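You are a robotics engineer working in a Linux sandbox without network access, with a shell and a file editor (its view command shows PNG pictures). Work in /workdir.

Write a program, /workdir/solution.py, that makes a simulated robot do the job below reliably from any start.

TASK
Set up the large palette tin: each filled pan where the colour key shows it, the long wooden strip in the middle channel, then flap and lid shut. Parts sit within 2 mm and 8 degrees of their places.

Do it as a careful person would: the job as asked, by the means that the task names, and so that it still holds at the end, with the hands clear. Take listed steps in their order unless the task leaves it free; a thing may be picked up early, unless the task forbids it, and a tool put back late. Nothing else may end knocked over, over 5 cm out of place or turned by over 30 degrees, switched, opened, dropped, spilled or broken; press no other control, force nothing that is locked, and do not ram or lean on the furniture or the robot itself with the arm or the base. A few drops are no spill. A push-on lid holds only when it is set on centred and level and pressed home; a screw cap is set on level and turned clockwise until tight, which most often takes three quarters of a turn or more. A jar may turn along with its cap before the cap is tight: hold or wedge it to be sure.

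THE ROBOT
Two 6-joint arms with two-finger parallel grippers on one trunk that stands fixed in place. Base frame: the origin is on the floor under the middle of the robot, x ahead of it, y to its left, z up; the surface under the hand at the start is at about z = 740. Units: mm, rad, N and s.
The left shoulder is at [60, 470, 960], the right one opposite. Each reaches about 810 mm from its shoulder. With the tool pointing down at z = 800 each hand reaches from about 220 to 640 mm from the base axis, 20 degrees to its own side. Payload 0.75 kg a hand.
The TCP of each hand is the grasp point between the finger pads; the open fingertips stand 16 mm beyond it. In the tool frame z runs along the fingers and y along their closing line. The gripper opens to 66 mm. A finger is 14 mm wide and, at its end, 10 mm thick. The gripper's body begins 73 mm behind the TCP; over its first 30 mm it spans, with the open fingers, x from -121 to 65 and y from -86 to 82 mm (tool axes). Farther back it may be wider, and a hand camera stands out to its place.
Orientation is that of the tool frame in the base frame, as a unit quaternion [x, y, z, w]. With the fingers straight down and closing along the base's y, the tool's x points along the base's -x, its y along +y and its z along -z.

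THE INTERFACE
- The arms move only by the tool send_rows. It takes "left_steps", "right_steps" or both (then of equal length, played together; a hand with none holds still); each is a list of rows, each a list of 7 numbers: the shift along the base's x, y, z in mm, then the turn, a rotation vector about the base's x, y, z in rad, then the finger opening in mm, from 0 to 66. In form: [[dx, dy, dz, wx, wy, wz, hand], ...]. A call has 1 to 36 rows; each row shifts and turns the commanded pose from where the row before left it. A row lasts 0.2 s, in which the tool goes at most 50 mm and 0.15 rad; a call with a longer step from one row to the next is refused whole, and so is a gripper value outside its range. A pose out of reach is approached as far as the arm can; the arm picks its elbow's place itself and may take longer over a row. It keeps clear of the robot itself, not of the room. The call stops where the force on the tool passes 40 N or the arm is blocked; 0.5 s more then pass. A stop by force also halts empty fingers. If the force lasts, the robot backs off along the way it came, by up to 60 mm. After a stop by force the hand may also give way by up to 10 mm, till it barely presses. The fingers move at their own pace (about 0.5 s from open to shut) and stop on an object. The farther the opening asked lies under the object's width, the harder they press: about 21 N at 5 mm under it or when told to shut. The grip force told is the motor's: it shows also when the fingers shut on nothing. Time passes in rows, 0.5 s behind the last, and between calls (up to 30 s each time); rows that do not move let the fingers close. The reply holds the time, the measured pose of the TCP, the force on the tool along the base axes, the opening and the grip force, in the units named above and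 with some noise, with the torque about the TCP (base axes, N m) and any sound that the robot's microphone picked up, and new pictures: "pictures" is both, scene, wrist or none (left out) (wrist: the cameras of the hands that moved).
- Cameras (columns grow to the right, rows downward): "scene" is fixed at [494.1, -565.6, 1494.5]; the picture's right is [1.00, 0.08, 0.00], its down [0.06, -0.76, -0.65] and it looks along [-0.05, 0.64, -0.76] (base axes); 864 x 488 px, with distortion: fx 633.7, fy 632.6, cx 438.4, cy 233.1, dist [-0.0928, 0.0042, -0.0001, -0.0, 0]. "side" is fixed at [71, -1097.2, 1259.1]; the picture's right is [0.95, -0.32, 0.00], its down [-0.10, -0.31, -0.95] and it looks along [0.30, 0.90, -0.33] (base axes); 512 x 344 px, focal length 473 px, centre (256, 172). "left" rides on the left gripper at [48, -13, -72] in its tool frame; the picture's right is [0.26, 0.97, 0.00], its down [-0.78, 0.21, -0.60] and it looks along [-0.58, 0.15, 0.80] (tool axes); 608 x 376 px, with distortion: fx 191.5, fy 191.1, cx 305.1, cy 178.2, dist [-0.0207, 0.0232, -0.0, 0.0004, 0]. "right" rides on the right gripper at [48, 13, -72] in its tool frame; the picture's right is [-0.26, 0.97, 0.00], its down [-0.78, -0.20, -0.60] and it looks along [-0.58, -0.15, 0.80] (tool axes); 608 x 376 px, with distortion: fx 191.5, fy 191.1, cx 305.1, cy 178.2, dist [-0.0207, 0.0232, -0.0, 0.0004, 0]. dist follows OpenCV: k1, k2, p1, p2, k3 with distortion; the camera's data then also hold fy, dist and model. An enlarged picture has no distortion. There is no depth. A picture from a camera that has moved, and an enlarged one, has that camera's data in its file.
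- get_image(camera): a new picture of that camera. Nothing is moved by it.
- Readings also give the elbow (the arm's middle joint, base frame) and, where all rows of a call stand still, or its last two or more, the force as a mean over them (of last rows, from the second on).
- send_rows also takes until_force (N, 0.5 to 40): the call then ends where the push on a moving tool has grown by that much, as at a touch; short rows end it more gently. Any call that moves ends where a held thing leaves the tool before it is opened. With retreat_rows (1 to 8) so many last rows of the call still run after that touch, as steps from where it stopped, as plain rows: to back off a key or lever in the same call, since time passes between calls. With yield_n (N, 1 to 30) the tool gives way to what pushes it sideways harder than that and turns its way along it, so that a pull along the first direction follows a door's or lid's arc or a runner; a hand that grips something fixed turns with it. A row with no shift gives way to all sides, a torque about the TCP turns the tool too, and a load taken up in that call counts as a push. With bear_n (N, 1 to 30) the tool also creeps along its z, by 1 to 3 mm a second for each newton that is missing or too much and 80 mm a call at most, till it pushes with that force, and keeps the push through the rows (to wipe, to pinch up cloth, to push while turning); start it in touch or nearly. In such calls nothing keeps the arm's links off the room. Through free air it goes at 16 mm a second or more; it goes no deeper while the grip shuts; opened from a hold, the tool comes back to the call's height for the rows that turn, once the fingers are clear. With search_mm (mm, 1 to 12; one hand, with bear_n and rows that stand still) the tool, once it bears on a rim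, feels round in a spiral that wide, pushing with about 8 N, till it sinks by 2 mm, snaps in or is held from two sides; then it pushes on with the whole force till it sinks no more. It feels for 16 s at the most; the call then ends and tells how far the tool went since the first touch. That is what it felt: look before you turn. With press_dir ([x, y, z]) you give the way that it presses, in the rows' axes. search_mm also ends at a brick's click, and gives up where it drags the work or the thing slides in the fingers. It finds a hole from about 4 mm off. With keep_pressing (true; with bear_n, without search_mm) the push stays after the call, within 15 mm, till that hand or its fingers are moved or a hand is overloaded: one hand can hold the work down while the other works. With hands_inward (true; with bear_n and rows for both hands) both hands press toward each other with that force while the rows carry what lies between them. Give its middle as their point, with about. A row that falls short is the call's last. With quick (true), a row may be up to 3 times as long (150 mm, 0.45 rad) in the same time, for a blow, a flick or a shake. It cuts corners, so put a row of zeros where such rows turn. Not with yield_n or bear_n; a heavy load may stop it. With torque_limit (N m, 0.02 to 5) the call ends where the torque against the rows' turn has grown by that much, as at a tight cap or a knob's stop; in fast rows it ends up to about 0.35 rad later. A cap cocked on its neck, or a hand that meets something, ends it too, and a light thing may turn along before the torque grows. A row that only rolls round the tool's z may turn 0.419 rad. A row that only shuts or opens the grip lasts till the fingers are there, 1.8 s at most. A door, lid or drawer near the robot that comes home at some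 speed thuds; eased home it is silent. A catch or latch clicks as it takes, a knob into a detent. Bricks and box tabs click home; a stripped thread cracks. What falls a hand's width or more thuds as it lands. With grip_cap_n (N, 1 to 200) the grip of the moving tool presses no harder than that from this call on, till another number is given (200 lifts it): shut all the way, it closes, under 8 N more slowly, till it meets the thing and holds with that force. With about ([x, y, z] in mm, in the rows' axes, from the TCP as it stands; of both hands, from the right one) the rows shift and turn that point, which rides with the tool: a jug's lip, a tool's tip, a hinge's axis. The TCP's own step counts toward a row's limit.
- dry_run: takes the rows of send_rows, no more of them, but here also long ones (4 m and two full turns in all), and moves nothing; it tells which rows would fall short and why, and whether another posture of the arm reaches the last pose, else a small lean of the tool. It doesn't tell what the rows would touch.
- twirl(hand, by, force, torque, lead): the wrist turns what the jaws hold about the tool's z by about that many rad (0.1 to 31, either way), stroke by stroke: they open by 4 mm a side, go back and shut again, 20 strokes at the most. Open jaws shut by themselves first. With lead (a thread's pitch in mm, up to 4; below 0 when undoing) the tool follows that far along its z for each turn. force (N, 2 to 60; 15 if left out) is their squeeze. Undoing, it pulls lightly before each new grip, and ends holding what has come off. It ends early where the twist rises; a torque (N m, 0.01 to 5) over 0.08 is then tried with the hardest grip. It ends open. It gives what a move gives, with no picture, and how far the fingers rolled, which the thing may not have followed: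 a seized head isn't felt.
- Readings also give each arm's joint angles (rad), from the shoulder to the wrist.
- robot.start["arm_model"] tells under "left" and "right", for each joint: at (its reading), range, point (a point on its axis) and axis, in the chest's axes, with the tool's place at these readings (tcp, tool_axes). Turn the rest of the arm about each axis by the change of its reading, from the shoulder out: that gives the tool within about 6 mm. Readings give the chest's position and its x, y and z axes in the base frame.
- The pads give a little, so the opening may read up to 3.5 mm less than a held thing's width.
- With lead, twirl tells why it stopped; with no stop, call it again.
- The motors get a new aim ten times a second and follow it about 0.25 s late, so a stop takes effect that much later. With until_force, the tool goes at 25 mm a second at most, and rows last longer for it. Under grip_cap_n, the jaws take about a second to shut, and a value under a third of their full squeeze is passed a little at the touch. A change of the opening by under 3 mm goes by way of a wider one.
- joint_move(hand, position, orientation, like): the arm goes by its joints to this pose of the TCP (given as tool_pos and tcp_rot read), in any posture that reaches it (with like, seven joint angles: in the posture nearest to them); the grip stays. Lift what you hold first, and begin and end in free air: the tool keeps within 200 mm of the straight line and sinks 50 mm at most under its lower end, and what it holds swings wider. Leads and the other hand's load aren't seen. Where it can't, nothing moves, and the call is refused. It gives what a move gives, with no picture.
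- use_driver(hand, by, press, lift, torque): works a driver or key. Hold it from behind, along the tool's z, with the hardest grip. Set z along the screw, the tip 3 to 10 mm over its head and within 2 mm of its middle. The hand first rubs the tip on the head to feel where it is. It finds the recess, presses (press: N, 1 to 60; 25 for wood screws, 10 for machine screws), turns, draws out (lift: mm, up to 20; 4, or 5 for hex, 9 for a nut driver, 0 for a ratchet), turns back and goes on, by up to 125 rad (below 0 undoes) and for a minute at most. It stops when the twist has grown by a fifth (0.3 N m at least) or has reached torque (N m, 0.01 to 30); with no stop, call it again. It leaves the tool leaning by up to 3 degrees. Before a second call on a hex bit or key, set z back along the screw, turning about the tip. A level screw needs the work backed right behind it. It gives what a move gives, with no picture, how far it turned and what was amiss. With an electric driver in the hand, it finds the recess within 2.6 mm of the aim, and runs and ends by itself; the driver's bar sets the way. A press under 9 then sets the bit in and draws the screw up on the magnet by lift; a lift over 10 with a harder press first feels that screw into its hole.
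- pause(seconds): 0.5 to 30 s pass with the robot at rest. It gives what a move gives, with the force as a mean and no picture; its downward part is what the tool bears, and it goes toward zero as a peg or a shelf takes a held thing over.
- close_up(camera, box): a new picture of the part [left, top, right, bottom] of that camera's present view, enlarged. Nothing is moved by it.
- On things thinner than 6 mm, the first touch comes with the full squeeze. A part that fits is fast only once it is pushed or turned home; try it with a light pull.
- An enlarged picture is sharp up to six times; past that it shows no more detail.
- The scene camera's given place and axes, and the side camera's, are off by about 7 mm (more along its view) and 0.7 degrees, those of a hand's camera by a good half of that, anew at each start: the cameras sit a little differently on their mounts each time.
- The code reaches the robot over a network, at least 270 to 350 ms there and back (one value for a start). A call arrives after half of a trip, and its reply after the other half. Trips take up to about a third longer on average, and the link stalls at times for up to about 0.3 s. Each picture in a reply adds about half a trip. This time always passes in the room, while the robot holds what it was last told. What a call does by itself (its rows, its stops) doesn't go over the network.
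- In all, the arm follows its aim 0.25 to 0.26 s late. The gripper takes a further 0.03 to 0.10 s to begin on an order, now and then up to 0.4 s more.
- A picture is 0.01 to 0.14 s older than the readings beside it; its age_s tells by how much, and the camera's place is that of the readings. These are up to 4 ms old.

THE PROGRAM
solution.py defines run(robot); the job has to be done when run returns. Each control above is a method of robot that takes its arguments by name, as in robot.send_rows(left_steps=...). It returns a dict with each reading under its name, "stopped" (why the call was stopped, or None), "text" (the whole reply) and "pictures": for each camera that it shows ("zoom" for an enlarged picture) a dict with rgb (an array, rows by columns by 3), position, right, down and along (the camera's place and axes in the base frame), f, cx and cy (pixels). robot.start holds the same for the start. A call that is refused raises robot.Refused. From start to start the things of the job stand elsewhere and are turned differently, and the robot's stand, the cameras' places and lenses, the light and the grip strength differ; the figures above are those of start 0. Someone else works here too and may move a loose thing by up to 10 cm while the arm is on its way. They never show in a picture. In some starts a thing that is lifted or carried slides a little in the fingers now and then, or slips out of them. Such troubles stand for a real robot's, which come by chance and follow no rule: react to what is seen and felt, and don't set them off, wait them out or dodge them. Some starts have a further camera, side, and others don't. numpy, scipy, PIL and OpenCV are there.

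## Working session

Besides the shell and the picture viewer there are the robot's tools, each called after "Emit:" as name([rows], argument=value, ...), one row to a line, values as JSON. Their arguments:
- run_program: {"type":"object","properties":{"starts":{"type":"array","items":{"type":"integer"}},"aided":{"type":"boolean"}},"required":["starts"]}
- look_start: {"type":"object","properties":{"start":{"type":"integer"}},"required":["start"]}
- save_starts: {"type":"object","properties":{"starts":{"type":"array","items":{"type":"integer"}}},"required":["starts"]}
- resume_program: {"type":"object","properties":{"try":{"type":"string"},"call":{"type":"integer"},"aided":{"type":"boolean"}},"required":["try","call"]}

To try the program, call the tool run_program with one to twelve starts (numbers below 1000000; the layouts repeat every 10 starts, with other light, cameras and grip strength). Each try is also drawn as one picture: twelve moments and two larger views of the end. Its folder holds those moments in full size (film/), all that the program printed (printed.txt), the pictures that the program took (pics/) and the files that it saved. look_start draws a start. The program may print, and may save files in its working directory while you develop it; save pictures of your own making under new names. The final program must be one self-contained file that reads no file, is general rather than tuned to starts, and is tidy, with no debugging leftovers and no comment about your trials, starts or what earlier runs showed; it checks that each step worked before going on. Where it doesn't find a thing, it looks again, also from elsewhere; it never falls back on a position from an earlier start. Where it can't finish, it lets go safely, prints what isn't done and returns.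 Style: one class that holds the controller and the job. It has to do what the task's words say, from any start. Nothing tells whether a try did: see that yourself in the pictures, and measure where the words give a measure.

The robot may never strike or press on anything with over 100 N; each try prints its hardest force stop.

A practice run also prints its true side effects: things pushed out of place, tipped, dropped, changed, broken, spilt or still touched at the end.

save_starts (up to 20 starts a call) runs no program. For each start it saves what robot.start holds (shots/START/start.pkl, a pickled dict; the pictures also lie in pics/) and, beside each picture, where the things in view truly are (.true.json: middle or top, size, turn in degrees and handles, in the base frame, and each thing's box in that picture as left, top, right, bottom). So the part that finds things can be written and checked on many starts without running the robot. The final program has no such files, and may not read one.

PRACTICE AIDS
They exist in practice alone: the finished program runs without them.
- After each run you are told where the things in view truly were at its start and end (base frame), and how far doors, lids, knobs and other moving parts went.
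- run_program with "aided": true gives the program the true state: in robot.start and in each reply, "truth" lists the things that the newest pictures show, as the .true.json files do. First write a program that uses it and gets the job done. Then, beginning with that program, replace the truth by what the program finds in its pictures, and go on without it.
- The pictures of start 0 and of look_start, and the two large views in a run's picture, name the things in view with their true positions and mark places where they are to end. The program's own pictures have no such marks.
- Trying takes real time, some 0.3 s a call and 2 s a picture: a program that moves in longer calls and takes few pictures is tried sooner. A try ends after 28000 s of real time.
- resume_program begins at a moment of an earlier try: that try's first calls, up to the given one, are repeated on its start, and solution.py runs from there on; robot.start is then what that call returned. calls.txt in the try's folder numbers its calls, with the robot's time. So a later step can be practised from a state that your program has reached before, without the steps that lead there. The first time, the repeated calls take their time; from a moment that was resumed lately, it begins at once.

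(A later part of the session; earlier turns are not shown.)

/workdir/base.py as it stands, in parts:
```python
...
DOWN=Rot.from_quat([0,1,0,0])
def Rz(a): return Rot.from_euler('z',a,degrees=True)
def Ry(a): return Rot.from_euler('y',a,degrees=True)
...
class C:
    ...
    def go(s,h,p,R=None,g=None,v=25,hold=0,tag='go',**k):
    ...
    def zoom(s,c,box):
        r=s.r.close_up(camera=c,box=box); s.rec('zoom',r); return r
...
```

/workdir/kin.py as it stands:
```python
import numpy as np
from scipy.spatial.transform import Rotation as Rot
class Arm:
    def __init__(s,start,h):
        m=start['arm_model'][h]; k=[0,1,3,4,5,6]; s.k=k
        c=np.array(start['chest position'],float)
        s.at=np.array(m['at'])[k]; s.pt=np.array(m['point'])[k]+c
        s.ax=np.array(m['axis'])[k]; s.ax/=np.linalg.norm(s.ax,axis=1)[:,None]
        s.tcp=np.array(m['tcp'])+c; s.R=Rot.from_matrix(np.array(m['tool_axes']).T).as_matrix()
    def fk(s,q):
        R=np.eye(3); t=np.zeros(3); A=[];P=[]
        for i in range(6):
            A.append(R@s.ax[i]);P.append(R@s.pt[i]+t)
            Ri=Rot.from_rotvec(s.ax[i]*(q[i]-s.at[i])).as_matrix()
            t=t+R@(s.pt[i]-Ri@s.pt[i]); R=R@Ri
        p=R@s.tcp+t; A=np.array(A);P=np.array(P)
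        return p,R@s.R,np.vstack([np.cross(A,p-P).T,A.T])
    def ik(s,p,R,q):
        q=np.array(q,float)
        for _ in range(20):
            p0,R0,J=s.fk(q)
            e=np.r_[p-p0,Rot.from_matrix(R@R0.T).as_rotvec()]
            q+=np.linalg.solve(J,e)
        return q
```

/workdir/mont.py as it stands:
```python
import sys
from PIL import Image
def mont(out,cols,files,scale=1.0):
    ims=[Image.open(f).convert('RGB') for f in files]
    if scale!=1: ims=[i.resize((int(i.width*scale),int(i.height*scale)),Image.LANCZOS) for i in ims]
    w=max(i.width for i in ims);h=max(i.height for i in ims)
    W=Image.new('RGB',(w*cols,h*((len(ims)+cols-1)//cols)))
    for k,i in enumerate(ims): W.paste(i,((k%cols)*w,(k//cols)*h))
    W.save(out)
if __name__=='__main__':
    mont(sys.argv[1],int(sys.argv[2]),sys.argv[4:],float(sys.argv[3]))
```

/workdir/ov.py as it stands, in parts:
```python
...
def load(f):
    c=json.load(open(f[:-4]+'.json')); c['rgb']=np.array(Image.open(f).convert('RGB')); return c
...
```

```bash
cd /workdir && cat > an2.py <<'EOF'
import pickle,sys
from kin import *
np.set_printoptions(suppress=True,linewidth=200,precision=1,formatter={'float':lambda x:'%4.0f'%x})
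L=pickle.load(open(sys.argv[1]+'/log.pkl','rb')); h=sys.argv[2] if len(sys.argv)>2 else 'right'
q0=None
for d in L[1:]:
    q=np.array(d[h+'_joint angles'])[[0,1,3,4,5,6]]; qc=d['qc'][h]
    if q0 is None: q0=qc;qp=q
    print('%5.1f'%d['time'],d['tag'][:10].ljust(10),'%4.0f'%((qc-q0)[1]*1e3),'dq',(q-qp)*1e3,'err',(q-qc)*1e3)
    qp=q
EOF
python3 an2.py $(ls -d runs/* | tail -1)
```

```text
  5.3 go            0 dq [   0    0    0    0    0    0] err [  -3  -12   11   22   -3  -16]
  6.4 stair         2 dq [   0    2    1    8    2   -6] err [  -4  -12   10   26   -3  -26]
  7.5 stair         4 dq [   0    2    6    4   -2    0] err [  -5  -12   14   26   -7  -30]
  8.6 stair         6 dq [   0    3    0    3    2    0] err [  -6  -11   12   25   -7  -34]
  9.7 stair         8 dq [   0    2    1    4    0    1] err [  -7  -11   11   25   -9  -37]
 10.8 stair        10 dq [   0    2    7    5    2   12] err [  -9  -11   16   26   -9  -29]
 11.9 stair        12 dq [   0    0    0    7   10    0] err [ -10  -13   14   29   -1  -33]
 13.0 stair        14 dq [   0    2    2   -3   -3   14] err [ -11  -13   14   22   -6  -23]
 14.1 stair        16 dq [   0    0    4    5    1    0] err [ -12  -15   16   23   -7  -27]
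 15.2 stair        18 dq [   0    3    0    5    0    0] err [ -13  -14   14   24   -9  -31]
 16.3 stair        20 dq [   4    4    3    0    7    9] err [ -11  -12   15   20   -4  -26]
 17.4 stair        22 dq [   0    1    2    4    2    0] err [ -12  -13   15   20   -4  -30]
 18.5 stair        24 dq [   2    4    0    3    4    7] err [ -11  -11   13   19   -2  -27]
 19.6 stair        26 dq [   3    2    0    0    3   12] err [  -9  -11   11   15   -1  -19]
 20.7 stair        28 dq [   0    1    0    5    0    2] err [ -10  -12    9   16   -3  -21]
 21.8 stair        30 dq [   0    2    2    6    2    0] err [ -12  -12    9   18   -3  -25]
 22.9 stair        32 dq [   2    2    5    3    0    9] err [ -11  -12   12   17   -5  -20]
 24.0 stair        34 dq [   2    1    2    5    2    0] err [ -10  -13   12   18   -5  -24]
 25.1 stair        36 dq [   0    2    3    4    1    7] err [ -11  -13   13   18   -6  -21]
 26.2 stair        38 dq [   0    0    2    5    2    0] err [ -12  -15   13   19   -6  -25]
 27.2 stair        40 dq [   0    2    5    7   -2    0] err [ -14  -15   16   22  -10  -29]
 28.3 stair        42 dq [   1    2    2    5    6    0] err [ -14  -15   16   23   -6  -33]
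 29.4 stair        44 dq [   0    0    5    4    0    9] err [ -15  -17   19   23   -8  -28]
 30.6 stair        46 dq [   2    1    4    5    0    0] err [ -14  -18   21   24  -10  -32]
 31.7 stair        48 dq [   4    6    0   -4    8   19] err [ -11  -14   19   16   -4  -17]
 32.8 stair        50 dq [   0    3    0    4    6    0] err [ -13  -13   17   16   -0  -21]
 33.9 stair        48 dq [   1    0    0    2   -6   -4] err [ -10  -11   19   22   -4  -21]
 35.1 stair        46 dq [   0    0    0    0    0   -5] err [  -9   -9   21   26   -2  -22]
 36.2 stair        44 dq [   0    0    0   -4   -5   -2] err [  -8   -7   23   26   -5  -20]
 37.2 stair        42 dq [   0    0    0   -5    0   -5] err [  -7   -5   25   25   -3  -21]
 38.5 stair        40 dq [   0    0   -2  -12   -3    0] err [  -6   -3   25   17   -4  -17]
 39.6 stair        38 dq [  -1    0   -2    0    1   -2] err [  -5   -1   25   21   -1  -15]
 40.7 stair        36 dq [   0    0   -5   -2   -3   -7] err [  -4    1   22   23   -2  -18]
 41.8 stair        34 dq [   0    0   -2   -2   -2   -8] err [  -3    3   22   25   -2  -22]
 42.9 stair        32 dq [   0    0   -2   -1    0    0] err [  -2    5   22   28   -0  -18]
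 43.9 stair        30 dq [   0    0   -1   -4   -2   -9] err [  -1    7   23   28   -0  -23]
 45.1 stair        28 dq [  -2   -2   -4   -5    0   -2] err [  -1    7   21   27    2  -21]
 46.2 stair        26 dq [   0    0   -3  -12   -1    0] err [  -0    9   20   19    3  -17]
 47.3 stair        24 dq [  -2    0    0    1   -4   -7] err [  -1   11   22   24    1  -20]
 48.4 stair        22 dq [  -2   -1   -2    0   -9   -5] err [  -2   12   22   28   -6  -21]
 49.5 stair        20 dq [   0   -2   -2  -14    2    0] err [  -1   12   22   18   -2  -17]
 50.7 stair        18 dq [  -3    0   -3    4    0  -11] err [  -2   14   21   26   -0  -24]
 51.8 stair        16 dq [   0   -5    0    0   -5   -1] err [  -1   11   23   30   -3  -21]
 53.0 stair        14 dq [  -2    0   -4   -9    3   -6] err [  -2   13   21   25    2  -23]
 54.0 stair        12 dq [   0   -4    0    0   -7   -1] err [  -1   11   23   29   -3  -20]
 55.3 stair        10 dq [   0    0   -3  -10    0   -4] err [   0   13   22   23   -1  -20]
 56.5 stair         8 dq [  -2    0   -6   -7    0   -5] err [  -0   15   18   20    1  -21]
 57.6 stair         6 dq [   0   -3   -1    0   -5    0] err [   1   14   19   24   -2  -17]
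 58.6 stair         4 dq [  -3   -2    0    0   -1   -7] err [  -1   14   21   28   -1  -20]
 59.7 stair         2 dq [   0   -3   -2   -9    0   -4] err [   0   13   21   23    1  -20]
 60.8 stair        -0 dq [  -4    0    0    3   -4   -8] err [  -3   15   23   30   -1  -24]
 61.9 stair        -2 dq [   0    0   -5   -8    2    0] err [  -1   17   20   26    3  -20]
 63.0 stair        -4 dq [   0   -4   -2    0   -7   -2] err [  -0   15   20   30   -2  -18]
 64.1 stair        -6 dq [   0   -2   -2   -6    2   -7] err [   1   15   20   28    2  -21]
 65.3 stair        -8 dq [  -3   -3   -2   -5   -4   -5] err [  -1   14   20   27   -0  -22]
 66.4 stair       -10 dq [   0   -4   -1   -5   -7   -4] err [   0   12   21   26   -5  -22]
 67.5 stair       -12 dq [  -5    0    0    0    2   -7] err [  -3   14   23   30   -1  -25]
 68.6 stair       -14 dq [   0   -1   -6   -7    2    0] err [  -2   15   19   27    3  -21]
 69.7 stair       -16 dq [  -2   -2   -1    2   -7  -15] err [  -3   15   20   33   -2  -32]
 70.8 stair       -18 dq [  -2    0   -2   -7    1   -2] err [  -4   17   20   30    1  -30]
 71.8 stair       -20 dq [   0   -4    0    0   -7   -4] err [  -3   15   22   34   -4  -30]
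 72.9 stair       -22 dq [   0   -1   -5   -7    2    0] err [  -1   16   19   31   -0  -26]
 74.1 stair       -24 dq [  -2   -2   -4   -5   -3   -5] err [  -2   16   17   30   -1  -27]
 75.2 stair       -26 dq [  -1   -5    0   -4   -2   -3] err [  -2   13   19   30   -1  -26]
 76.3 stair       -28 dq [  -2   -2    0    0   -4   -7] err [  -3   13   21   34   -3  -29]
 77.4 stair       -30 dq [   0    0   -8   -7    6    0] err [  -2   15   15   31    5  -25]
 78.5 stair       -26 dq [   0    0    0    0    0    3] err [  -4   11   11   23    1  -30]
 79.6 stair       -22 dq [   0    0    0   11    1    4] err [  -6    7    7   26   -2  -34]
 80.7 stair       -18 dq [   0    0    1    8    9   10] err [  -9    3    4   26    3  -32]
 81.9 stair       -14 dq [   0    0    2   11    4    2] err [ -11   -1    2   29    3  -38]
 83.0 stair       -10 dq [   0    0    9    0    0   16] err [ -14   -5    7   21   -1  -30]
 84.1 stair        -6 dq [   2    0    3    8   12   10] err [ -14   -9    6   21    7  -28]
 85.2 stair        -2 dq [   1    0    9   11   -7    4] err [ -15  -13   11   24   -4  -32]
 86.3 stair         2 dq [   4    3    0    3   10   15] err [ -14  -14    7   19    2  -25]
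 87.5 stair         6 dq [   2    7    3    9    2    7] err [ -14  -11    6   20   -0  -26]
 88.6 stair        10 dq [   1    4    6    9    2    7] err [ -16  -11    8   21   -2  -27]
 89.7 stair        14 dq [   4    2    5    9    3    9] err [ -14  -13    9   22   -3  -26]
 90.8 stair        18 dq [   3    1    9    8    0    9] err [ -13  -16   14   22   -7  -25]
 91.9 stair        22 dq [   6    9    0    4   11    3] err [ -10  -11   10   18   -0  -30]
 93.0 stair        26 dq [   0    4    5   10    3   11] err [ -12  -11   11   20   -1  -27]
 94.2 stair        30 dq [   1    1    2    9    4    8] err [ -14  -14    9   21   -1  -27]
 99.1 ramp-0.002  -10 dq [ -12  -14  -28  -70  -39  -78] err [  -2   12   21   31   -0  -25]
104.1 ramp-0.002  -50 dq [ -30  -35  -44  -70  -36  -93] err [  -8   17   17   41    4  -38]
107.0 pause       -50 dq [   0   -1   -3   -5    0    0] err [  -8   16   14   36    4  -38]
109.8 pause       -50 dq [   0    0    0    0    0    0] err [  -8   16   14   36    4  -38]
114.8 ramp0.002   -10 dq [  14   15   34   77   31   79] err [ -18   -9    8   33   -5  -39]
119.7 ramp0.002    30 dq [  32   35   46   65   38   98] err [ -10  -14   14   18   -7  -21]
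122.7 pause        30 dq [   0    2    2    1    0    0] err [ -10  -12   16   19   -7  -21]
125.6 pause        30 dq [   0    0    0    0    0    0] err [ -10  -12   16   19   -7  -21]
128.5 ramp-0.004  -10 dq [ -16  -14  -35  -70  -31  -79] err [  -2   14   21   29    2  -20]
131.4 ramp-0.004  -50 dq [ -24  -37  -46  -73  -33  -89] err [  -2   17   15   36    9  -29]
134.3 pause       -50 dq [  -2   -1   -1    0    0    0] err [  -4   16   14   36    9  -29]
137.3 pause       -50 dq [   0    0    0   -2    0    0] err [  -4   16   14   34    9  -29]
140.4 ramp0.004   -10 dq [  12   14   40   72   24   75] err [ -16  -10   14   26   -7  -34]
143.3 ramp0.004    30 dq [  26   36   40   75   40   86] err [ -14  -14   14   21   -7  -28]
146.2 pause        30 dq [   2    2    2    0    0    0] err [ -12  -12   16   21   -7  -28]
149.0 pause        30 dq [   0    0    0    0    0    0] err [ -12  -12   16   21   -7  -28]
150.9 ramp-0.008  -10 dq [ -17  -14  -34  -70  -31  -77] err [  -5   14   22   31    2  -25]
152.8 ramp-0.008  -50 dq [ -21  -35  -45  -75  -37  -80] err [  -2   19   17   36    5  -25]
155.8 pause       -50 dq [   0   -2   -2    0    0    0] err [  -2   17   15   36    5  -25]
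158.6 pause       -50 dq [  -2   -1   -1    0    0    0] err [  -4   16   14   36    5  -25]
160.4 ramp0.008   -10 dq [  12   17   29   72   37   71] err [ -16   -7    3   28    2  -34]
162.4 ramp0.008    30 dq [  26   37   49   70   33   87] err [ -14  -10   12   18   -5  -27]
165.2 pause        30 dq [   0    0    4    1   -3    4] err [ -14  -10   16   19   -8  -23]
168.1 pause        30 dq [   2    0    1    0    0    0] err [ -12  -10   17   19   -8  -23]
171.6 dither12_0   33 dq [  18   15   11   20   19   -7] err [  -8    2   20   21   -4  -23]
175.1 dither12_1   28 dq [  15   -1   -7   -7   10  -21] err [  -6    6   17   23   -1  -25]
178.7 dither12_0   28 dq [  -5   -7  -18   12  -17   -2] err [  -7   -1   17   22   -4  -20]
182.2 dither12_1   31 dq [  12    3    4  -16    0   -5] err [ -10   -2   20   21   -2  -23]
188.1 dither24_0   35 dq [   0    7   -9   11   -7  -18] err [ -10    1   19   26   -5  -28]
194.0 dither24_1   33 dq [   5   -2   19   -4    3   14] err [  -9    2   18   24   -3  -27]
200.0 dither24_0   39 dq [  -1    2    0   -7  -21    7] err [  -7   -2   17   24   -4  -27]
205.9 dither24_1   35 dq [  14    0    4    4   -5    0] err [  -7    2   20   25   -3  -27]
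```

```bash
cd /workdir; ls -l --time-style=full-iso runs/ ; ls runs/005_start0/film; python3 mont.py my/a.png 4 0.5 runs/005_start0/film/*.png
```

```text
total 16
drwxr-xr-x 4 agent agent 4096 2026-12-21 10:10:53.823044329 +0000 002_start0
drwxr-xr-x 4 agent agent 4096 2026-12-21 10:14:25.571051627 +0000 003_start0
drwxr-xr-x 4 agent agent 4096 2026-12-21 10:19:24.143061917 +0000 004_start0
drwxr-xr-x 4 agent agent 4096 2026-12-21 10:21:50.255066953 +0000 005_start0
00_0s.png
01_17s.png
02_27s.png
03_44s.png
04_61s.png
05_72s.png
06_89s.png
07_104s.png
08_129s.png
09_156s.png
10_175s.png
11_206s.png
```

View /workdir/my/a.png

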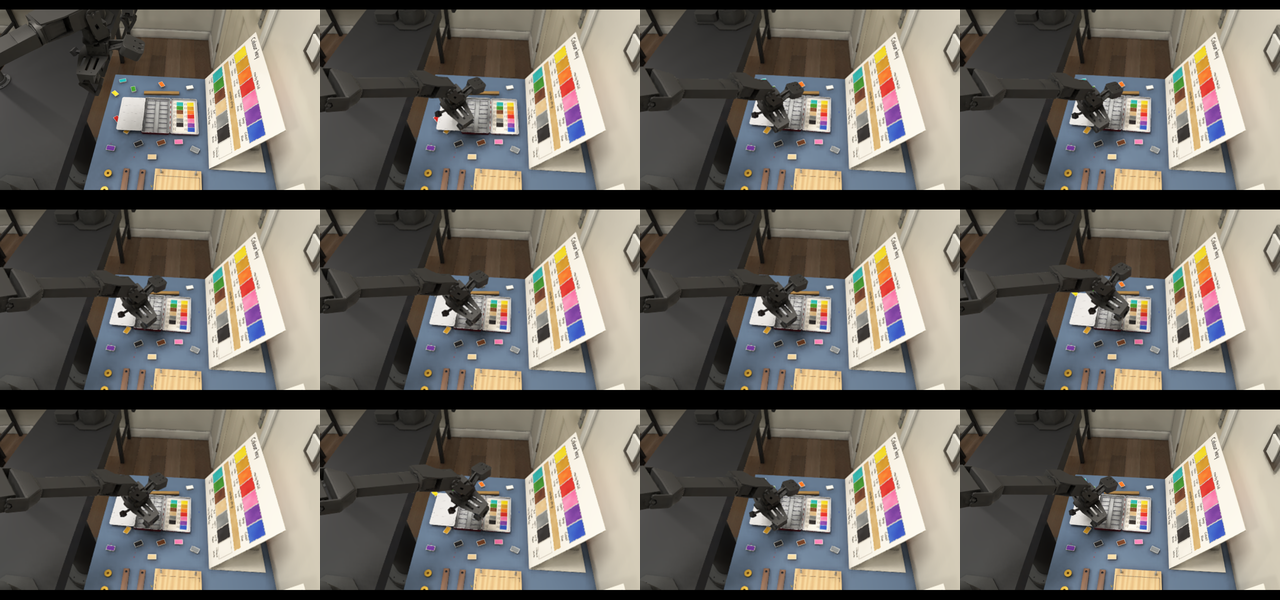

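```bash
cd /workdir && cat > e.py <<'EOF'
def exp(c,robot):
    h='right'
    c.go('left',[330,260,1034])
    R=Rz(4)*DOWN
    c.go(h,[436,-227,830],R,g=36,hold=2)
    c.go(h,[436,-227,790],R,hold=2,v=10)
    c.zoom(h,[250,90,370,165])
    for i in range(14):
        p=c.cmd[h][0]+[0,0,-4 if i<7 else -3]
        c.go(h,p,v=2,hold=2)
        if i in(6,9,13): c.zoom(h,[250,110,370,185])
    c.zoom('scene',[350,360,494,441])
    c.go(h,[436,-227,766],v=3,hold=2)
    c.zoom(h,[250,110,370,185])
    r=c.go(h,[436,-227,766],g=0,hold=3); print(r['right_finger_gap'],r['right_finger_force'])
    c.zoom(h,[250,110,370,185])
    r=c.go(h,[436,-227,820],v=10,hold=2); print(r['right_finger_gap'],r['right_finger_force'])
    c.zoom(h,[250,110,370,185])
    # side views with the other hand
    c.go(h,[380,-60,840],Rz(0)*DOWN,hold=2)
    c.go('left',[380,50,835],Rz(-90)*Ry(-40)*DOWN,hold=2,pictures='wrist')
    c.zoom('left',[230,110,350,185])
    c.go(h,[380,-60,840],Rz(90)*DOWN,hold=2)
    c.zoom('left',[230,110,350,185])
    c.zoom('left',[130,60,450,260])
EOF
cat kin.py base.py e.py > solution.py
```

```text
(no output)
```

Emit:
run_program(starts=[0])

```text
start 0: the program ran to its end; ended at 57 s after 34 calls; force stops 0; side effects: filled beige is still touched; picture: runs/006_start0/film.png
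truly, at the start (base frame, mm): large palette tin middle [434.0, -51.0, 748.0], turned -89.0 degrees; filled pan middle [250.0, 48.0, 745.0], turned 48.0 degrees; filled pan middle [331.0, -127.0, 745.0], turned 157.0 degrees; filled pan middle [441.0, 114.0, 745.0], turned -149.0 degrees; filled pan middle [284.0, -80.0, 745.0], turned 42.0 degrees; filled pan middle [522.0, -162.0, 745.0], turned -85.0 degrees; filled pan middle [285.0, -204.0, 745.0], turned 85.0 degrees; filled pan middle [269.0, 125.0, 745.0], turned -70.0 degrees; filled pan middle [323.0, 79.0, 745.0], turned -160.0 degrees; filled pan middle [460.0, -169.0, 745.0], turned -65.0 degrees; filled pan middle [433.0, -227.0, 745.0], turned 94.0 degrees; filled pan middle [580.0, -189.0, 745.0], turned 66.0 degrees; filled pan middle [380.0, -179.0, 745.0], turned -61.0 degrees; filled pan middle [563.0, 106.0, 745.0], turned 106.0 degrees; long wooden strip middle [444.0, 67.0, 745.0], turned 3.0 degrees; large tin flap middle [337.0, -54.0, 757.0], turned to 180.0 degrees (shut 0.0, open 180.0)
truly, at the end (base frame, mm): large palette tin middle [434.0, -51.0, 748.0], turned -89.0 degrees; filled pan middle [250.0, 48.0, 745.0], turned 48.0 degrees; filled pan middle [331.0, -127.0, 745.0], turned 157.0 degrees; filled pan middle [441.0, 114.0, 745.0], turned -149.0 degrees; filled pan middle [284.0, -80.0, 745.0], turned 42.0 degrees; filled pan middle [522.0, -162.0, 745.0], turned -85.0 degrees; filled pan middle [285.0, -204.0, 745.0], turned 85.0 degrees; filled pan middle [269.0, 125.0, 745.0], turned -70.0 degrees; filled pan middle [323.0, 79.0, 745.0], turned -160.0 degrees; filled pan middle [460.0, -169.0, 745.0], turned -65.0 degrees; filled pan middle [375.0, -64.0, 824.0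], turned 180.0 degrees; filled pan middle [580.0, -189.0, 745.0], turned 66.0 degrees; filled pan middle [380.0, -179.0, 745.0], turned -61.0 degrees; filled pan middle [563.0, 106.0, 745.0], turned 106.0 degrees; long wooden strip middle [444.0, 67.0, 745.0], turned 3.0 degrees; large tin flap middle [337.0, -54.0, 757.0], turned to 180.0 degrees (shut 0.0, open 180.0)
truly, parts that move: large tin flap turns from 0 (shut) to 180 (open) degrees: 180 at the start, 180 to 180 on the way, 180 at the end
2.0 left cmd [ 330.  260. 1034.] err [-0.4 -1.7  1.1] [-0.1  0.2  0.1] F [6.3, -5.8, 2.5] None
5.5 right cmd [ 436. -227.  830.] err [-6.9 -3.1 -0.4] [0.3 0.1 0.1] F [-7.2, -4.2, 1.4] None
7.6 right cmd [ 436. -227.  790.] err [-3.  -0.7  3. ] [ 0.8 -0.4  0.1] F [0.5, 0.8, 2.8] None
9.8 right cmd [ 436. -227.  786.] err [-3.  -0.9  3.8] [ 0.7 -0.4  0.1] F [0.4, 0.9, 1.8] None
11.5 right cmd [ 436. -227.  782.] err [-3.  -0.7  2.8] [ 0.7 -0.4  0.1] F [-0.6, 0.4, 2.1] None
13.2 right cmd [ 436. -227.  778.] err [-2.8 -0.7  3.2] [ 0.7 -0.3  0.1] F [-0.9, -0.3, 3.2] None
14.9 right cmd [ 436. -227.  774.] err [-3.  -0.9  3.1] [ 0.7 -0.3  0.1] F [-0.1, -0.7, 2.6] None
16.6 right cmd [ 436. -227.  770.] err [-2.7 -0.9  3.6] [ 0.7 -0.4  0. ] F [-0.1, 0.3, 3.1] None
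18.3 right cmd [ 436. -227.  766.] err [-3.5 -1.3  2.8] [ 0.7 -0.2  0. ] F [-2.4, -0.3, 3.3] None
20.0 right cmd [ 436. -227.  762.] err [-3.2 -1.2  3.4] [ 0.7 -0.3  0. ] F [-0.1, 1.2, 3.0] None
22.2 right cmd [ 436. -227.  759.] err [-3.2 -1.3  3.5] [ 0.7 -0.3  0. ] F [-0.8, -0.6, 2.6] None
23.9 right cmd [ 436. -227.  756.] err [-3.2 -1.2  3.7] [ 0.7 -0.4  0. ] F [-0.4, 0.2, 2.8] None
25.5 right cmd [ 436. -227.  753.] err [-3.2 -1.3  3.6] [ 0.8 -0.4  0. ] F [-1.4, 0.1, 4.9] None
27.9 right cmd [ 436. -227.  750.] err [-3.2 -1.2  6.4] [ 0.8 -0.4  0. ] F [-2.8, -1.7, 8.6] None
29.6 right cmd [ 436. -227.  747.] err [-3.1 -1.1  9.3] [ 0.8 -0.4  0. ] F [-5.4, -2.3, 13.9] None
31.2 right cmd [ 436. -227.  744.] err [-3.  -1.  12.3] [ 0.8 -0.5  0. ] F [-6.7, -3.6, 19.6] None
32.9 right cmd [ 436. -227.  741.] err [-3.  -0.9 15.2] [ 0.8 -0.5  0. ] F [-11.1, -4.8, 26.0] None
37.3 right cmd [ 436. -227.  766.] err [-6.3 -3.6 -7.5] [0.1 0.6 0.1] F [6.3, 3.7, -5.5] None
39.9 right cmd [ 436. -227.  766.] err [-7.1 -3.9 -7.2] [0.2 0.8 0.1] F [3.4, 3.2, -0.2] None
18.1 21.1
42.9 right cmd [ 436. -227.  820.] err [ -9.1  -5.3 -10.8] [-0.2  1.4  0.2] F [0.5, 0.4, -4.8] None
18.1 21.1
46.3 right cmd [380. -60. 840.] err [-3.2 -4.4 -0.9] [0.1 0.1 0.3] F [-6.7, -8.8, 0.4] None
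50.6 left cmd [380.  50. 835.] err [-7.8  3.9 -1.7] [ 0.3  1.8 -0.7] F [-6.7, 5.5, 2.3] None
55.5 right cmd [380. -60. 840.] err [-5.4 -2.7 -1.7] [-0.2  1.6 -0.2] F [-4.6, -5.0, 0.1] None
```

```bash
cd /workdir && d=$(ls -d runs/* | tail -1); head -20 $d/printed.txt; python3 mont.py my/a.png 3 1 $(ls $d/pics/*.png | grep -v 000_ | grep -v _left)
```

```text
2.0 left cmd [ 330.  260. 1034.] err [-0.4 -1.7  1.1] [-0.1  0.2  0.1] F [6.3, -5.8, 2.5] None
5.5 right cmd [ 436. -227.  830.] err [-6.9 -3.1 -0.4] [0.3 0.1 0.1] F [-7.2, -4.2, 1.4] None
7.6 right cmd [ 436. -227.  790.] err [-3.  -0.7  3. ] [ 0.8 -0.4  0.1] F [0.5, 0.8, 2.8] None
9.8 right cmd [ 436. -227.  786.] err [-3.  -0.9  3.8] [ 0.7 -0.4  0.1] F [0.4, 0.9, 1.8] None
11.5 right cmd [ 436. -227.  782.] err [-3.  -0.7  2.8] [ 0.7 -0.4  0.1] F [-0.6, 0.4, 2.1] None
13.2 right cmd [ 436. -227.  778.] err [-2.8 -0.7  3.2] [ 0.7 -0.3  0.1] F [-0.9, -0.3, 3.2] None
14.9 right cmd [ 436. -227.  774.] err [-3.  -0.9  3.1] [ 0.7 -0.3  0.1] F [-0.1, -0.7, 2.6] None
16.6 right cmd [ 436. -227.  770.] err [-2.7 -0.9  3.6] [ 0.7 -0.4  0. ] F [-0.1, 0.3, 3.1] None
18.3 right cmd [ 436. -227.  766.] err [-3.5 -1.3  2.8] [ 0.7 -0.2  0. ] F [-2.4, -0.3, 3.3] None
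20.0 right cmd [ 436. -227.  762.] err [-3.2 -1.2  3.4] [ 0.7 -0.3  0. ] F [-0.1, 1.2, 3.0] None
22.2 right cmd [ 436. -227.  759.] err [-3.2 -1.3  3.5] [ 0.7 -0.3  0. ] F [-0.8, -0.6, 2.6] None
23.9 right cmd [ 436. -227.  756.] err [-3.2 -1.2  3.7] [ 0.7 -0.4  0. ] F [-0.4, 0.2, 2.8] None
25.5 right cmd [ 436. -227.  753.] err [-3.2 -1.3  3.6] [ 0.8 -0.4  0. ] F [-1.4, 0.1, 4.9] None
27.9 right cmd [ 436. -227.  750.] err [-3.2 -1.2  6.4] [ 0.8 -0.4  0. ] F [-2.8, -1.7, 8.6] None
29.6 right cmd [ 436. -227.  747.] err [-3.1 -1.1  9.3] [ 0.8 -0.4  0. ] F [-5.4, -2.3, 13.9] None
31.2 right cmd [ 436. -227.  744.] err [-3.  -1.  12.3] [ 0.8 -0.5  0. ] F [-6.7, -3.6, 19.6] None
32.9 right cmd [ 436. -227.  741.] err [-3.  -0.9 15.2] [ 0.8 -0.5  0. ] F [-11.1, -4.8, 26.0] None
37.3 right cmd [ 436. -227.  766.] err [-6.3 -3.6 -7.5] [0.1 0.6 0.1] F [6.3, 3.7, -5.5] None
39.9 right cmd [ 436. -227.  766.] err [-7.1 -3.9 -7.2] [0.2 0.8 0.1] F [3.4, 3.2, -0.2] None
18.1 21.1
```

View /workdir/my/a.png

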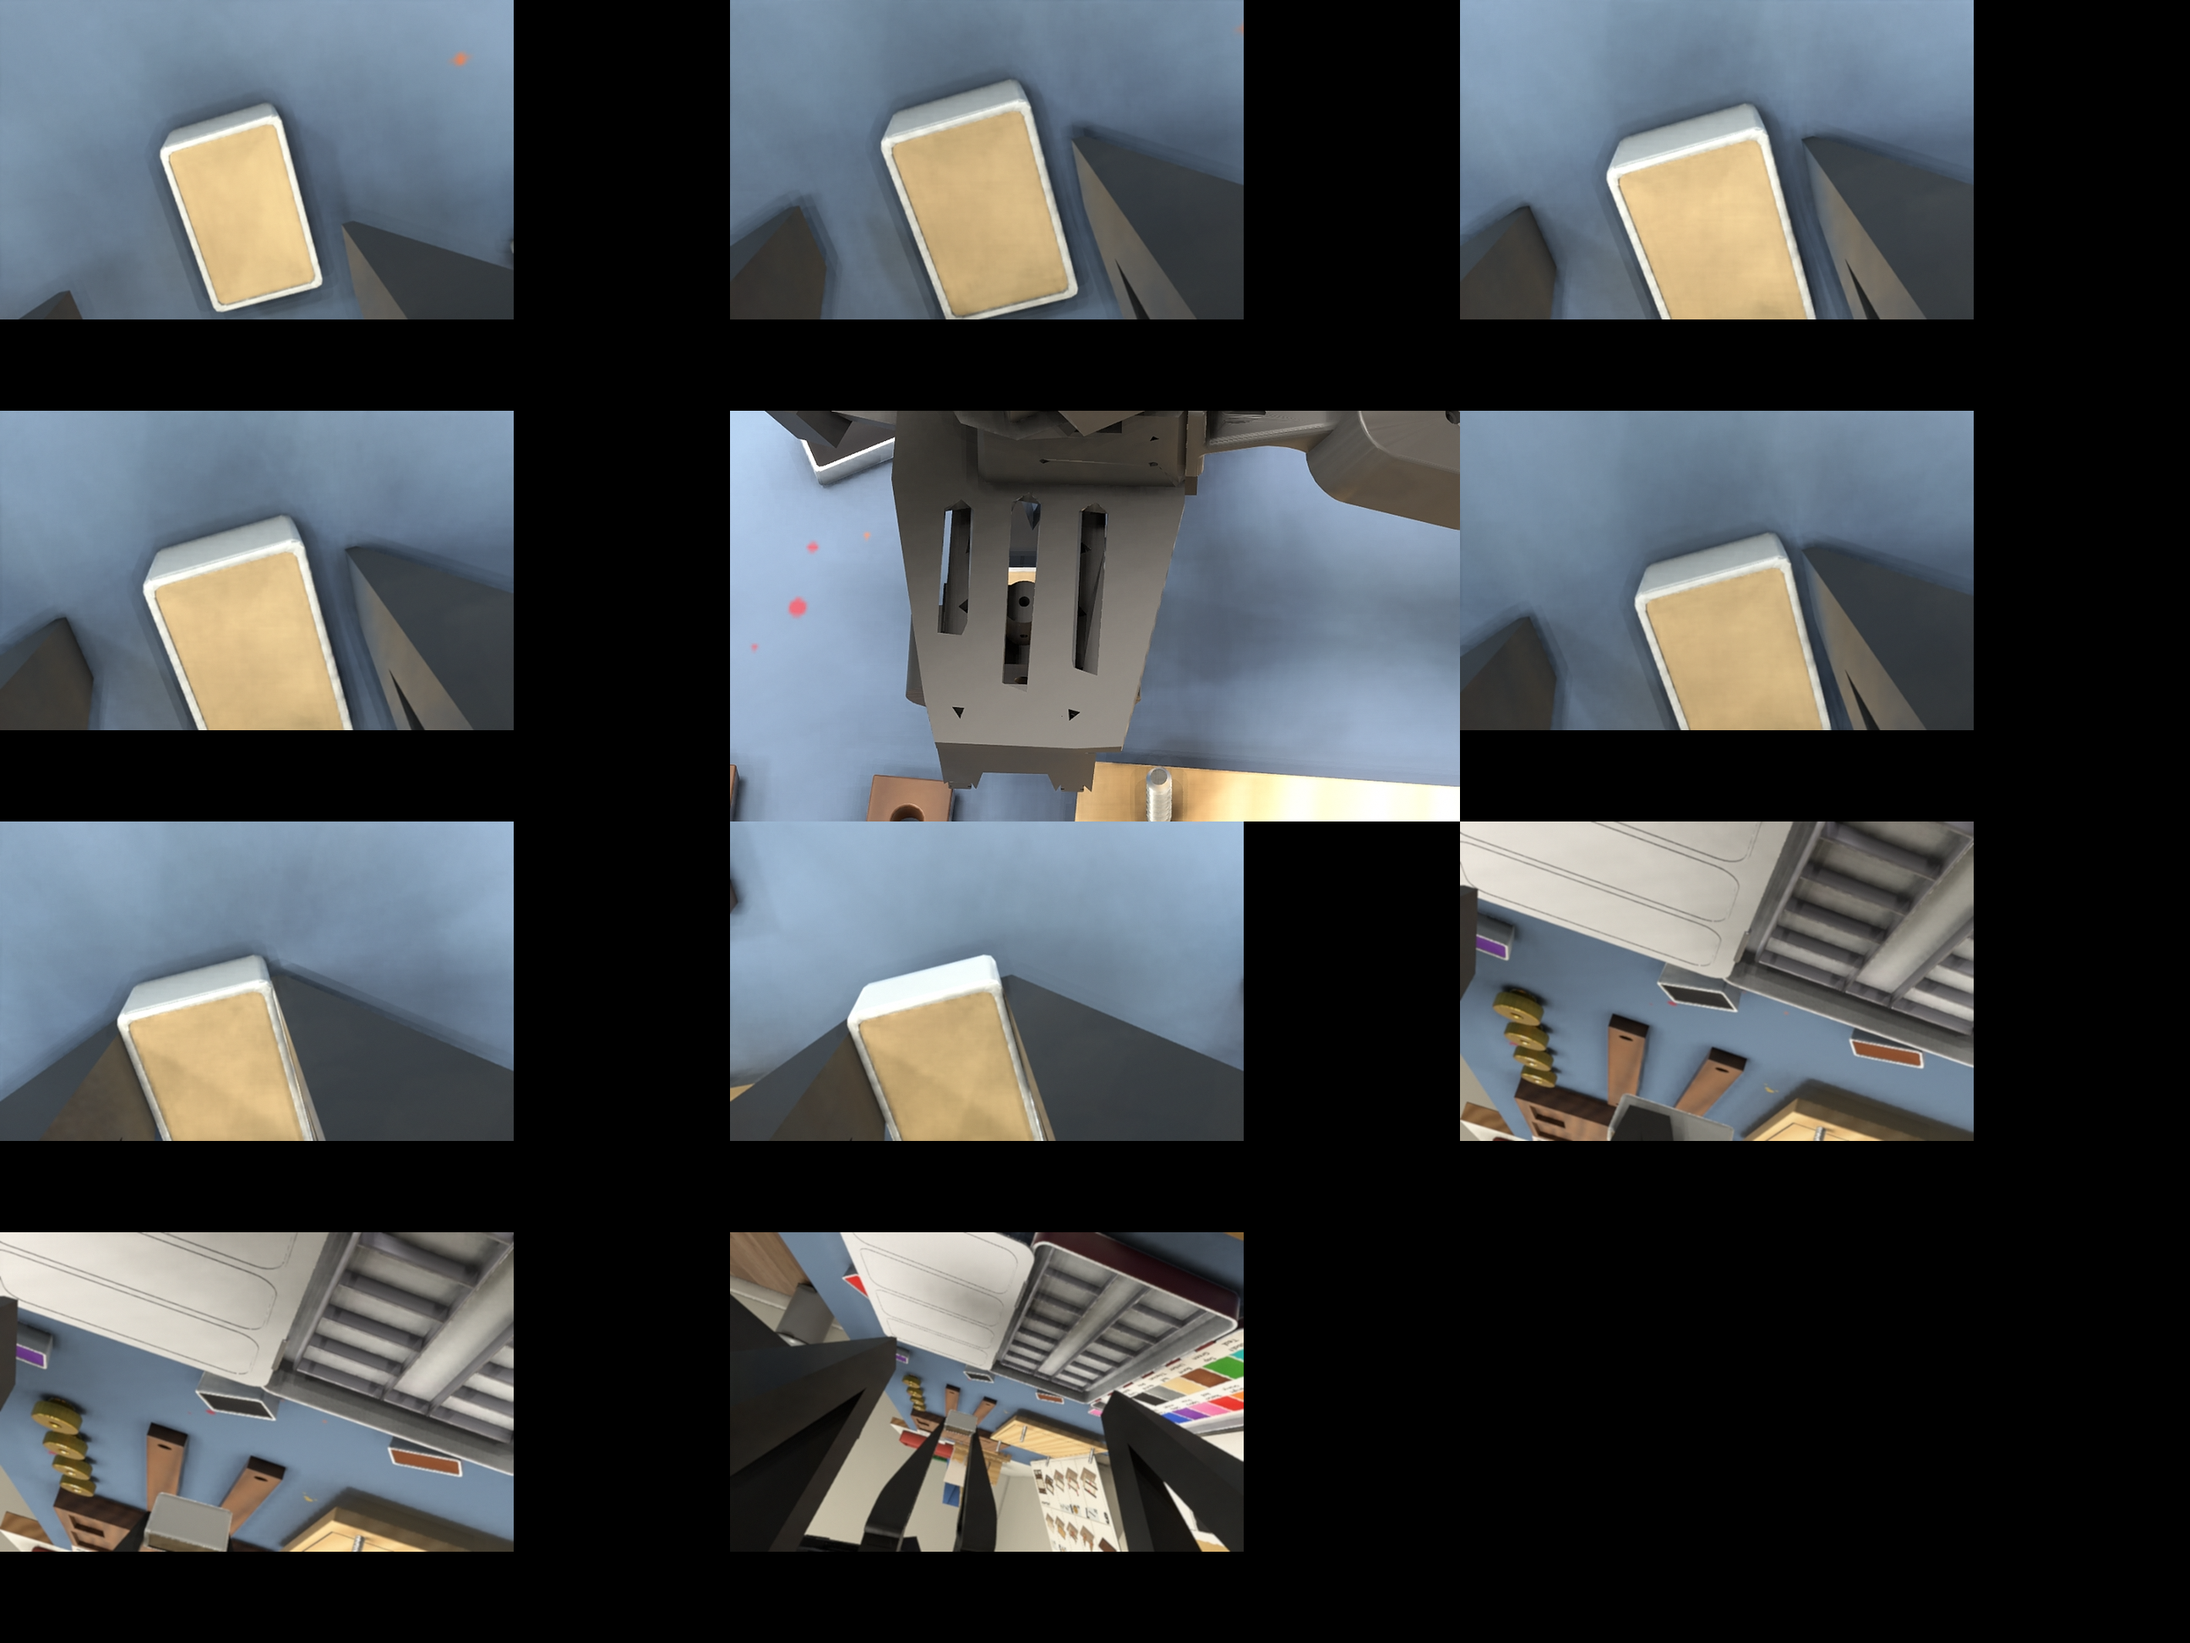

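```bash
cd /workdir && cat > e.py <<'EOF'
def exp(c,robot):
    h='right'
    c.go('left',[330,260,1034])
    g=36
    def pose(tip,th):
        R=Rz(1)*Ry(-th)*Rz(90)*DOWN; z=R.apply([0,0,1]); u=np.array([np.cos(np.radians(th)),0,np.sin(np.radians(th))])
        return np.array(tip)-16*z+g/2*u,R
    def to(tip,th,it=1,**k):
        p,R=pose(tip,th)
        r=c.go(h,p+off,R,g=g,hold=1,**k)
        for i in range(it-1):
            off[:]+=0.8*(p-np.array(r[h+'_tool_pos'])); r=c.go(h,p+off,R,hold=1)
        print('  tip err',(np.array(r[h+'_tool_pos'])-p).round(1),[l for l in r['text'].split('\n') if not l.startswith(('left','chest','right','time'))])
    off=np.zeros(3)
    to([270,-40,820],36)
    to([275,-40,765],36,2,v=10)
    to([278,-40,746],36,2,v=5)
    c.zoom(h,[200,80,420,217])
    to([297,-40,746],36,2,v=4)
    c.zoom(h,[200,80,420,217])
    for phi in (5,10,20,30,45):
        a=np.radians(phi); to([385-86*np.cos(a)-8*np.sin(a),-40,757+86*np.sin(a)-8*np.cos(a)],36,v=6)
    c.zoom(h,[100,20,520,282])
    c.zoom('scene',[280,180,560,338])
    a=np.radians(45); to([385-130*np.cos(a)-8*np.sin(a),-40,757+130*np.sin(a)-8*np.cos(a)],36,v=6)
    r=robot.pause(seconds=2); print(r['text'])
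    to([250,-40,900],20)
    c.zoom('scene',[280,180,560,338])
EOF
cat kin.py base.py e.py > solution.py
```

```text
(no output)
```

Emit:
run_program(starts=[0])

```text
start 0: the program ran to its end; ended at 33 s after 21 calls; force stops 0; side effects: none; picture: runs/007_start0/film.png
truly, at the start (base frame, mm): large palette tin middle [434.0, -51.0, 748.0], turned -89.0 degrees; filled pan middle [250.0, 48.0, 745.0], turned 48.0 degrees; filled pan middle [331.0, -127.0, 745.0], turned 157.0 degrees; filled pan middle [441.0, 114.0, 745.0], turned -149.0 degrees; filled pan middle [284.0, -80.0, 745.0], turned 42.0 degrees; filled pan middle [522.0, -162.0, 745.0], turned -85.0 degrees; filled pan middle [285.0, -204.0, 745.0], turned 85.0 degrees; filled pan middle [269.0, 125.0, 745.0], turned -70.0 degrees; filled pan middle [323.0, 79.0, 745.0], turned -160.0 degrees; filled pan middle [460.0, -169.0, 745.0], turned -65.0 degrees; filled pan middle [433.0, -227.0, 745.0], turned 94.0 degrees; filled pan middle [580.0, -189.0, 745.0], turned 66.0 degrees; filled pan middle [380.0, -179.0, 745.0], turned -61.0 degrees; filled pan middle [563.0, 106.0, 745.0], turned 106.0 degrees; long wooden strip middle [444.0, 67.0, 745.0], turned 3.0 degrees; large tin flap middle [337.0, -54.0, 757.0], turned to 180.0 degrees (shut 0.0, open 180.0)
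truly, at the end (base frame, mm): large palette tin middle [434.0, -51.0, 748.0], turned -89.0 degrees; filled pan middle [250.0, 48.0, 745.0], turned 48.0 degrees; filled pan middle [331.0, -127.0, 745.0], turned 157.0 degrees; filled pan middle [441.0, 114.0, 745.0], turned -149.0 degrees; filled pan middle [284.0, -80.0, 745.0], turned 42.0 degrees; filled pan middle [522.0, -162.0, 745.0], turned -85.0 degrees; filled pan middle [285.0, -204.0, 745.0], turned 85.0 degrees; filled pan middle [269.0, 125.0, 745.0], turned -70.0 degrees; filled pan middle [323.0, 79.0, 745.0], turned -160.0 degrees; filled pan middle [460.0, -169.0, 745.0], turned -65.0 degrees; filled pan middle [433.0, -227.0, 745.0], turned 94.0 degrees; filled pan middle [580.0, -189.0, 745.0], turned 66.0 degrees; filled pan middle [380.0, -179.0, 745.0], turned -61.0 degrees; filled pan middle [563.0, 106.0, 745.0], turned 106.0 degrees; long wooden strip middle [444.0, 67.0, 745.0], turned 3.0 degrees; large tin flap middle [337.0, -54.0, 757.0], turned to 180.0 degrees (shut 0.0, open 180.0)
truly, parts that move: large tin flap turns from 0 (shut) to 180 (open) degrees: 180 at the start, 180 to 180 on the way, 180 at the end
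4] F [0.2, -0.1, 2.2] None
  tip err [ 3.1 -3.4  2. ] []
OUT OF REACH go
7.7 right cmd [280.2 -40.2 788.5] err [-2.3 -2.3 28.3] [0.2 1.4 0.3] F [1.0, 1.7, 3.1] None
OUT OF REACH go
8.8 right cmd [282.  -38.3 765.9] err [-4.1 -4.3 50.7] [0.2 1.4 0.3] F [0.3, 0.6, 2.5] None
  tip err [-2.3 -2.4 28.1] []
OUT OF REACH go
9.9 right cmd [285.  -38.3 746.9] err [-7.2 -4.5 69.5] [0.1 1.3 0.3] F [0.5, 0.7, 2.2] None
OUT OF REACH go
11.0 right cmd [289.3 -36.2 709.4] err [-11.5  -6.5 106.9] [0.1 1.3 0.3] F [-0.2, -0.4, 3.0] None
  tip err [-5.4 -2.5 46.8] []
13.6 right cmd [308.3 -36.2 709.4] err [-14.7  -9.3 104.2] [-0.3  1.5  0.5] F [-1.8, -6.2, 2.6] None
OUT OF REACH go
14.9 right cmd [315.1 -31.9 674.1] err [-19.3 -12.1 122.4] [-0.7  1.5  0.8] F [-1.4, -6.0, 2.7] None
  tip err [-6.4 -3.8 27. ] []
16.9 right cmd [316.7 -31.9 684.7] err [-19.8 -14.1 111.9] [-1.5  1.7  0.8] F [-1.2, -2.0, -4.6] None
  tip err [-6.9 -5.8 16.5] []
18.4 right cmd [317.  -31.9 692.2] err [-19.5 -14.3 110.7] [-1.6  1.8  0.6] F [-0.5, 0.7, -4.9] None
  tip err [-6.6 -6.  15.3] []
20.0 right cmd [319.6 -31.9 707. ] err [-20.3 -13.4 110.2] [-1.4  1.8  0.8] F [-0.2, 0.8, -4.9] None
  tip err [-7.3 -5.1 14.8] []
21.7 right cmd [324.6 -31.9 721.2] err [-19.1 -13.8 109.8] [-1.7  1.9  0.7] F [-0.8, -0.6, -5.1] None
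  tip err [-6.2 -5.5 14.4] []
23.6 right cmd [336.6 -31.9 740.3] err [-19.9 -13.1 109.1] [-1.7  1.9  0.8] F [-0.1, 0.7, -5.4] None
  tip err [-7.  -4.8 13.7] []
27.4 right cmd [305.5 -31.9 771.4] err [-13.  -11.3 114.7] [-1.1  1.6  0.1] F [3.4, 7.8, -3.3] None
  tip err [-0.1 -3.  19.3] []
time: 30.4
left_tool_pos: [328.9, 260.3, 1035.2]
left_tcp_rot: [0.001, 1.0, 0.009, -0.011]
left_ft_force: [0.6, -1.9, 0.1]
left_mean force: [1.45, -1.55, 0.08]
left_torque: [0.03, -0.02, 0.09]
left_finger_gap: 66.1
left_finger_force: 0.0
left_joint angles: [0.661, -0.04, 0.0, 1.702, 0.002, 1.508, 0.66]
left_elbow: [97.4, 441.3, 1262.1]
right_tool_pos: [292.3, -43.3, 886.4]
right_tcp_rot: [0.684, -0.667, 0.213, -0.205]
right_ft_force: [2.1, 7.1, -2.8]
right_mean force: [2.57, 7.29, -3.14]
right_torque: [0.09, -0.05, 0.01]
right_finger_gap: 36.1
right_finger_force: 0.1
right_joint angles: [1.299, 0.456, 0.0, 1.648, -0.71, 0.993, 0.089]
right_elbow: [111.1, -290.8, 1203.1]
chest position: [-0.1, -0.1, 959.9]
chest axes: [[1.0, 0.0, 0.0], [0.0, 1.0, 0.0], [0.0, 0.0, 1.0]]
32.0 right cmd [274.4 -31.8 825.8] err [-18.7 -10.1 110.3] [-1.6  2.   0.7] F [-1.3, 1.2, -4.4] None
  tip err [-5.7 -1.8 14.9] []
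```

```bash
cd /workdir && d=$(ls -d runs/* | tail -1); python3 mont.py my/a.png 3 0.6 $(ls $d/pics/*.png | grep -v 000_ | grep -v _left)
```

```text
(no output)
```

View /workdir/my/a.png

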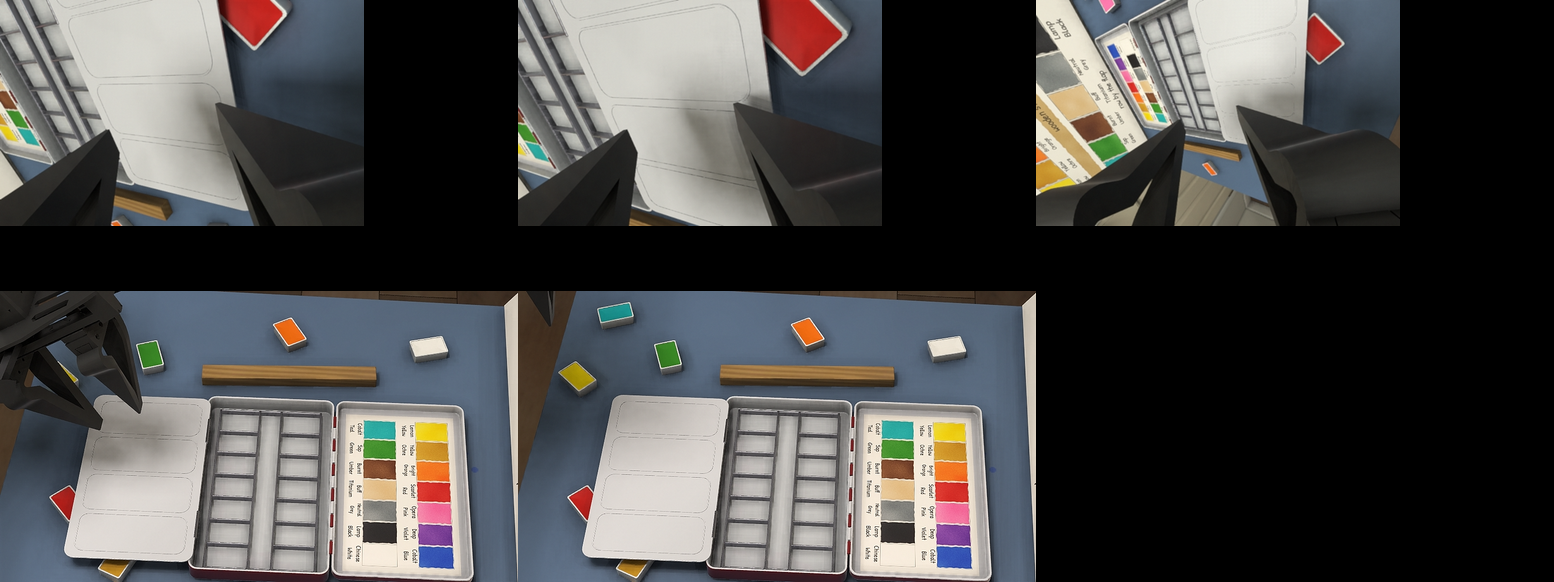

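```bash
cd /workdir && python3 -c "
import pickle
L=pickle.load(open('runs/007_start0/log.pkl','rb'))
for d in L:
    for l in d['text'].split('\n'):
        if 'out of reach' in l: print(d['time'],d['right_tool_pos'],d['right_elbow'],l[:420])
"
```

```text
7.7 [277.9, -42.5, 816.8] [110.4, -262.7, 1179.1] right hand out of reach, approached as far as the arm can: row 4 (row 4: the arm would meet the robot's body; short by 7.0 mm and 0.0 rad)
8.8 [277.9, -42.6, 816.6] [110.4, -262.7, 1179.1] right hand out of reach, approached as far as the arm can: row 1 (row 1: the arm would meet the robot's body; short by 23.0 mm and 0.0 rad)
9.9 [277.8, -42.8, 816.4] [110.4, -262.7, 1179.1] right hand out of reach, approached as far as the arm can: row 1 (row 1: the arm would meet the robot's body; short by 5.0 mm and 0.0 rad)
11.0 [277.8, -42.7, 816.3] [110.8, -263.1, 1180.5] right hand out of reach, approached as far as the arm can: row 1 (row 1: the arm would meet the robot's body; short by 19.0 mm and 0.0 rad)
14.9 [295.8, -44.0, 796.5] [124.1, -252.3, 1167.2] right hand out of reach, approached as far as the arm can: row 2 (row 2: the arm would meet the robot's body; short by 18.0 mm and 0.0 rad)
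```

```bash
cd /workdir && cat > e.py <<'EOF'
def exp(c,robot):
    h='right'
    c.go('left',[330,260,1034])
    c.go(h,[350,-150,900],DOWN)
    p0,R0=c.cmd[h]
    def probe(R,z,y=-150,g=36,show=False):
        w=(R*R0.inv()).as_rotvec()
        rows=[[0,y+150,0,*w,g],[0,0,z-900,0,0,0,g],[-200,0,0,0,0,0,g]]
        r=robot.dry_run(right_steps=rows)
        if show: print(r)
        return r['text']
    print(probe(DOWN,760,show=True))
    for name,R in [('down',DOWN),('z90',Rz(90)*DOWN),('z180',Rz(180)*DOWN),('l20',Ry(-20)*DOWN),('l20z90',Ry(-20)*Rz(90)*DOWN)]:
        for z in (757,780,820,860):
            print(name,z,probe(R,z)[:200].replace('\n','|'))
EOF
cat kin.py base.py e.py > solution.py
```

```text
(no output)
```

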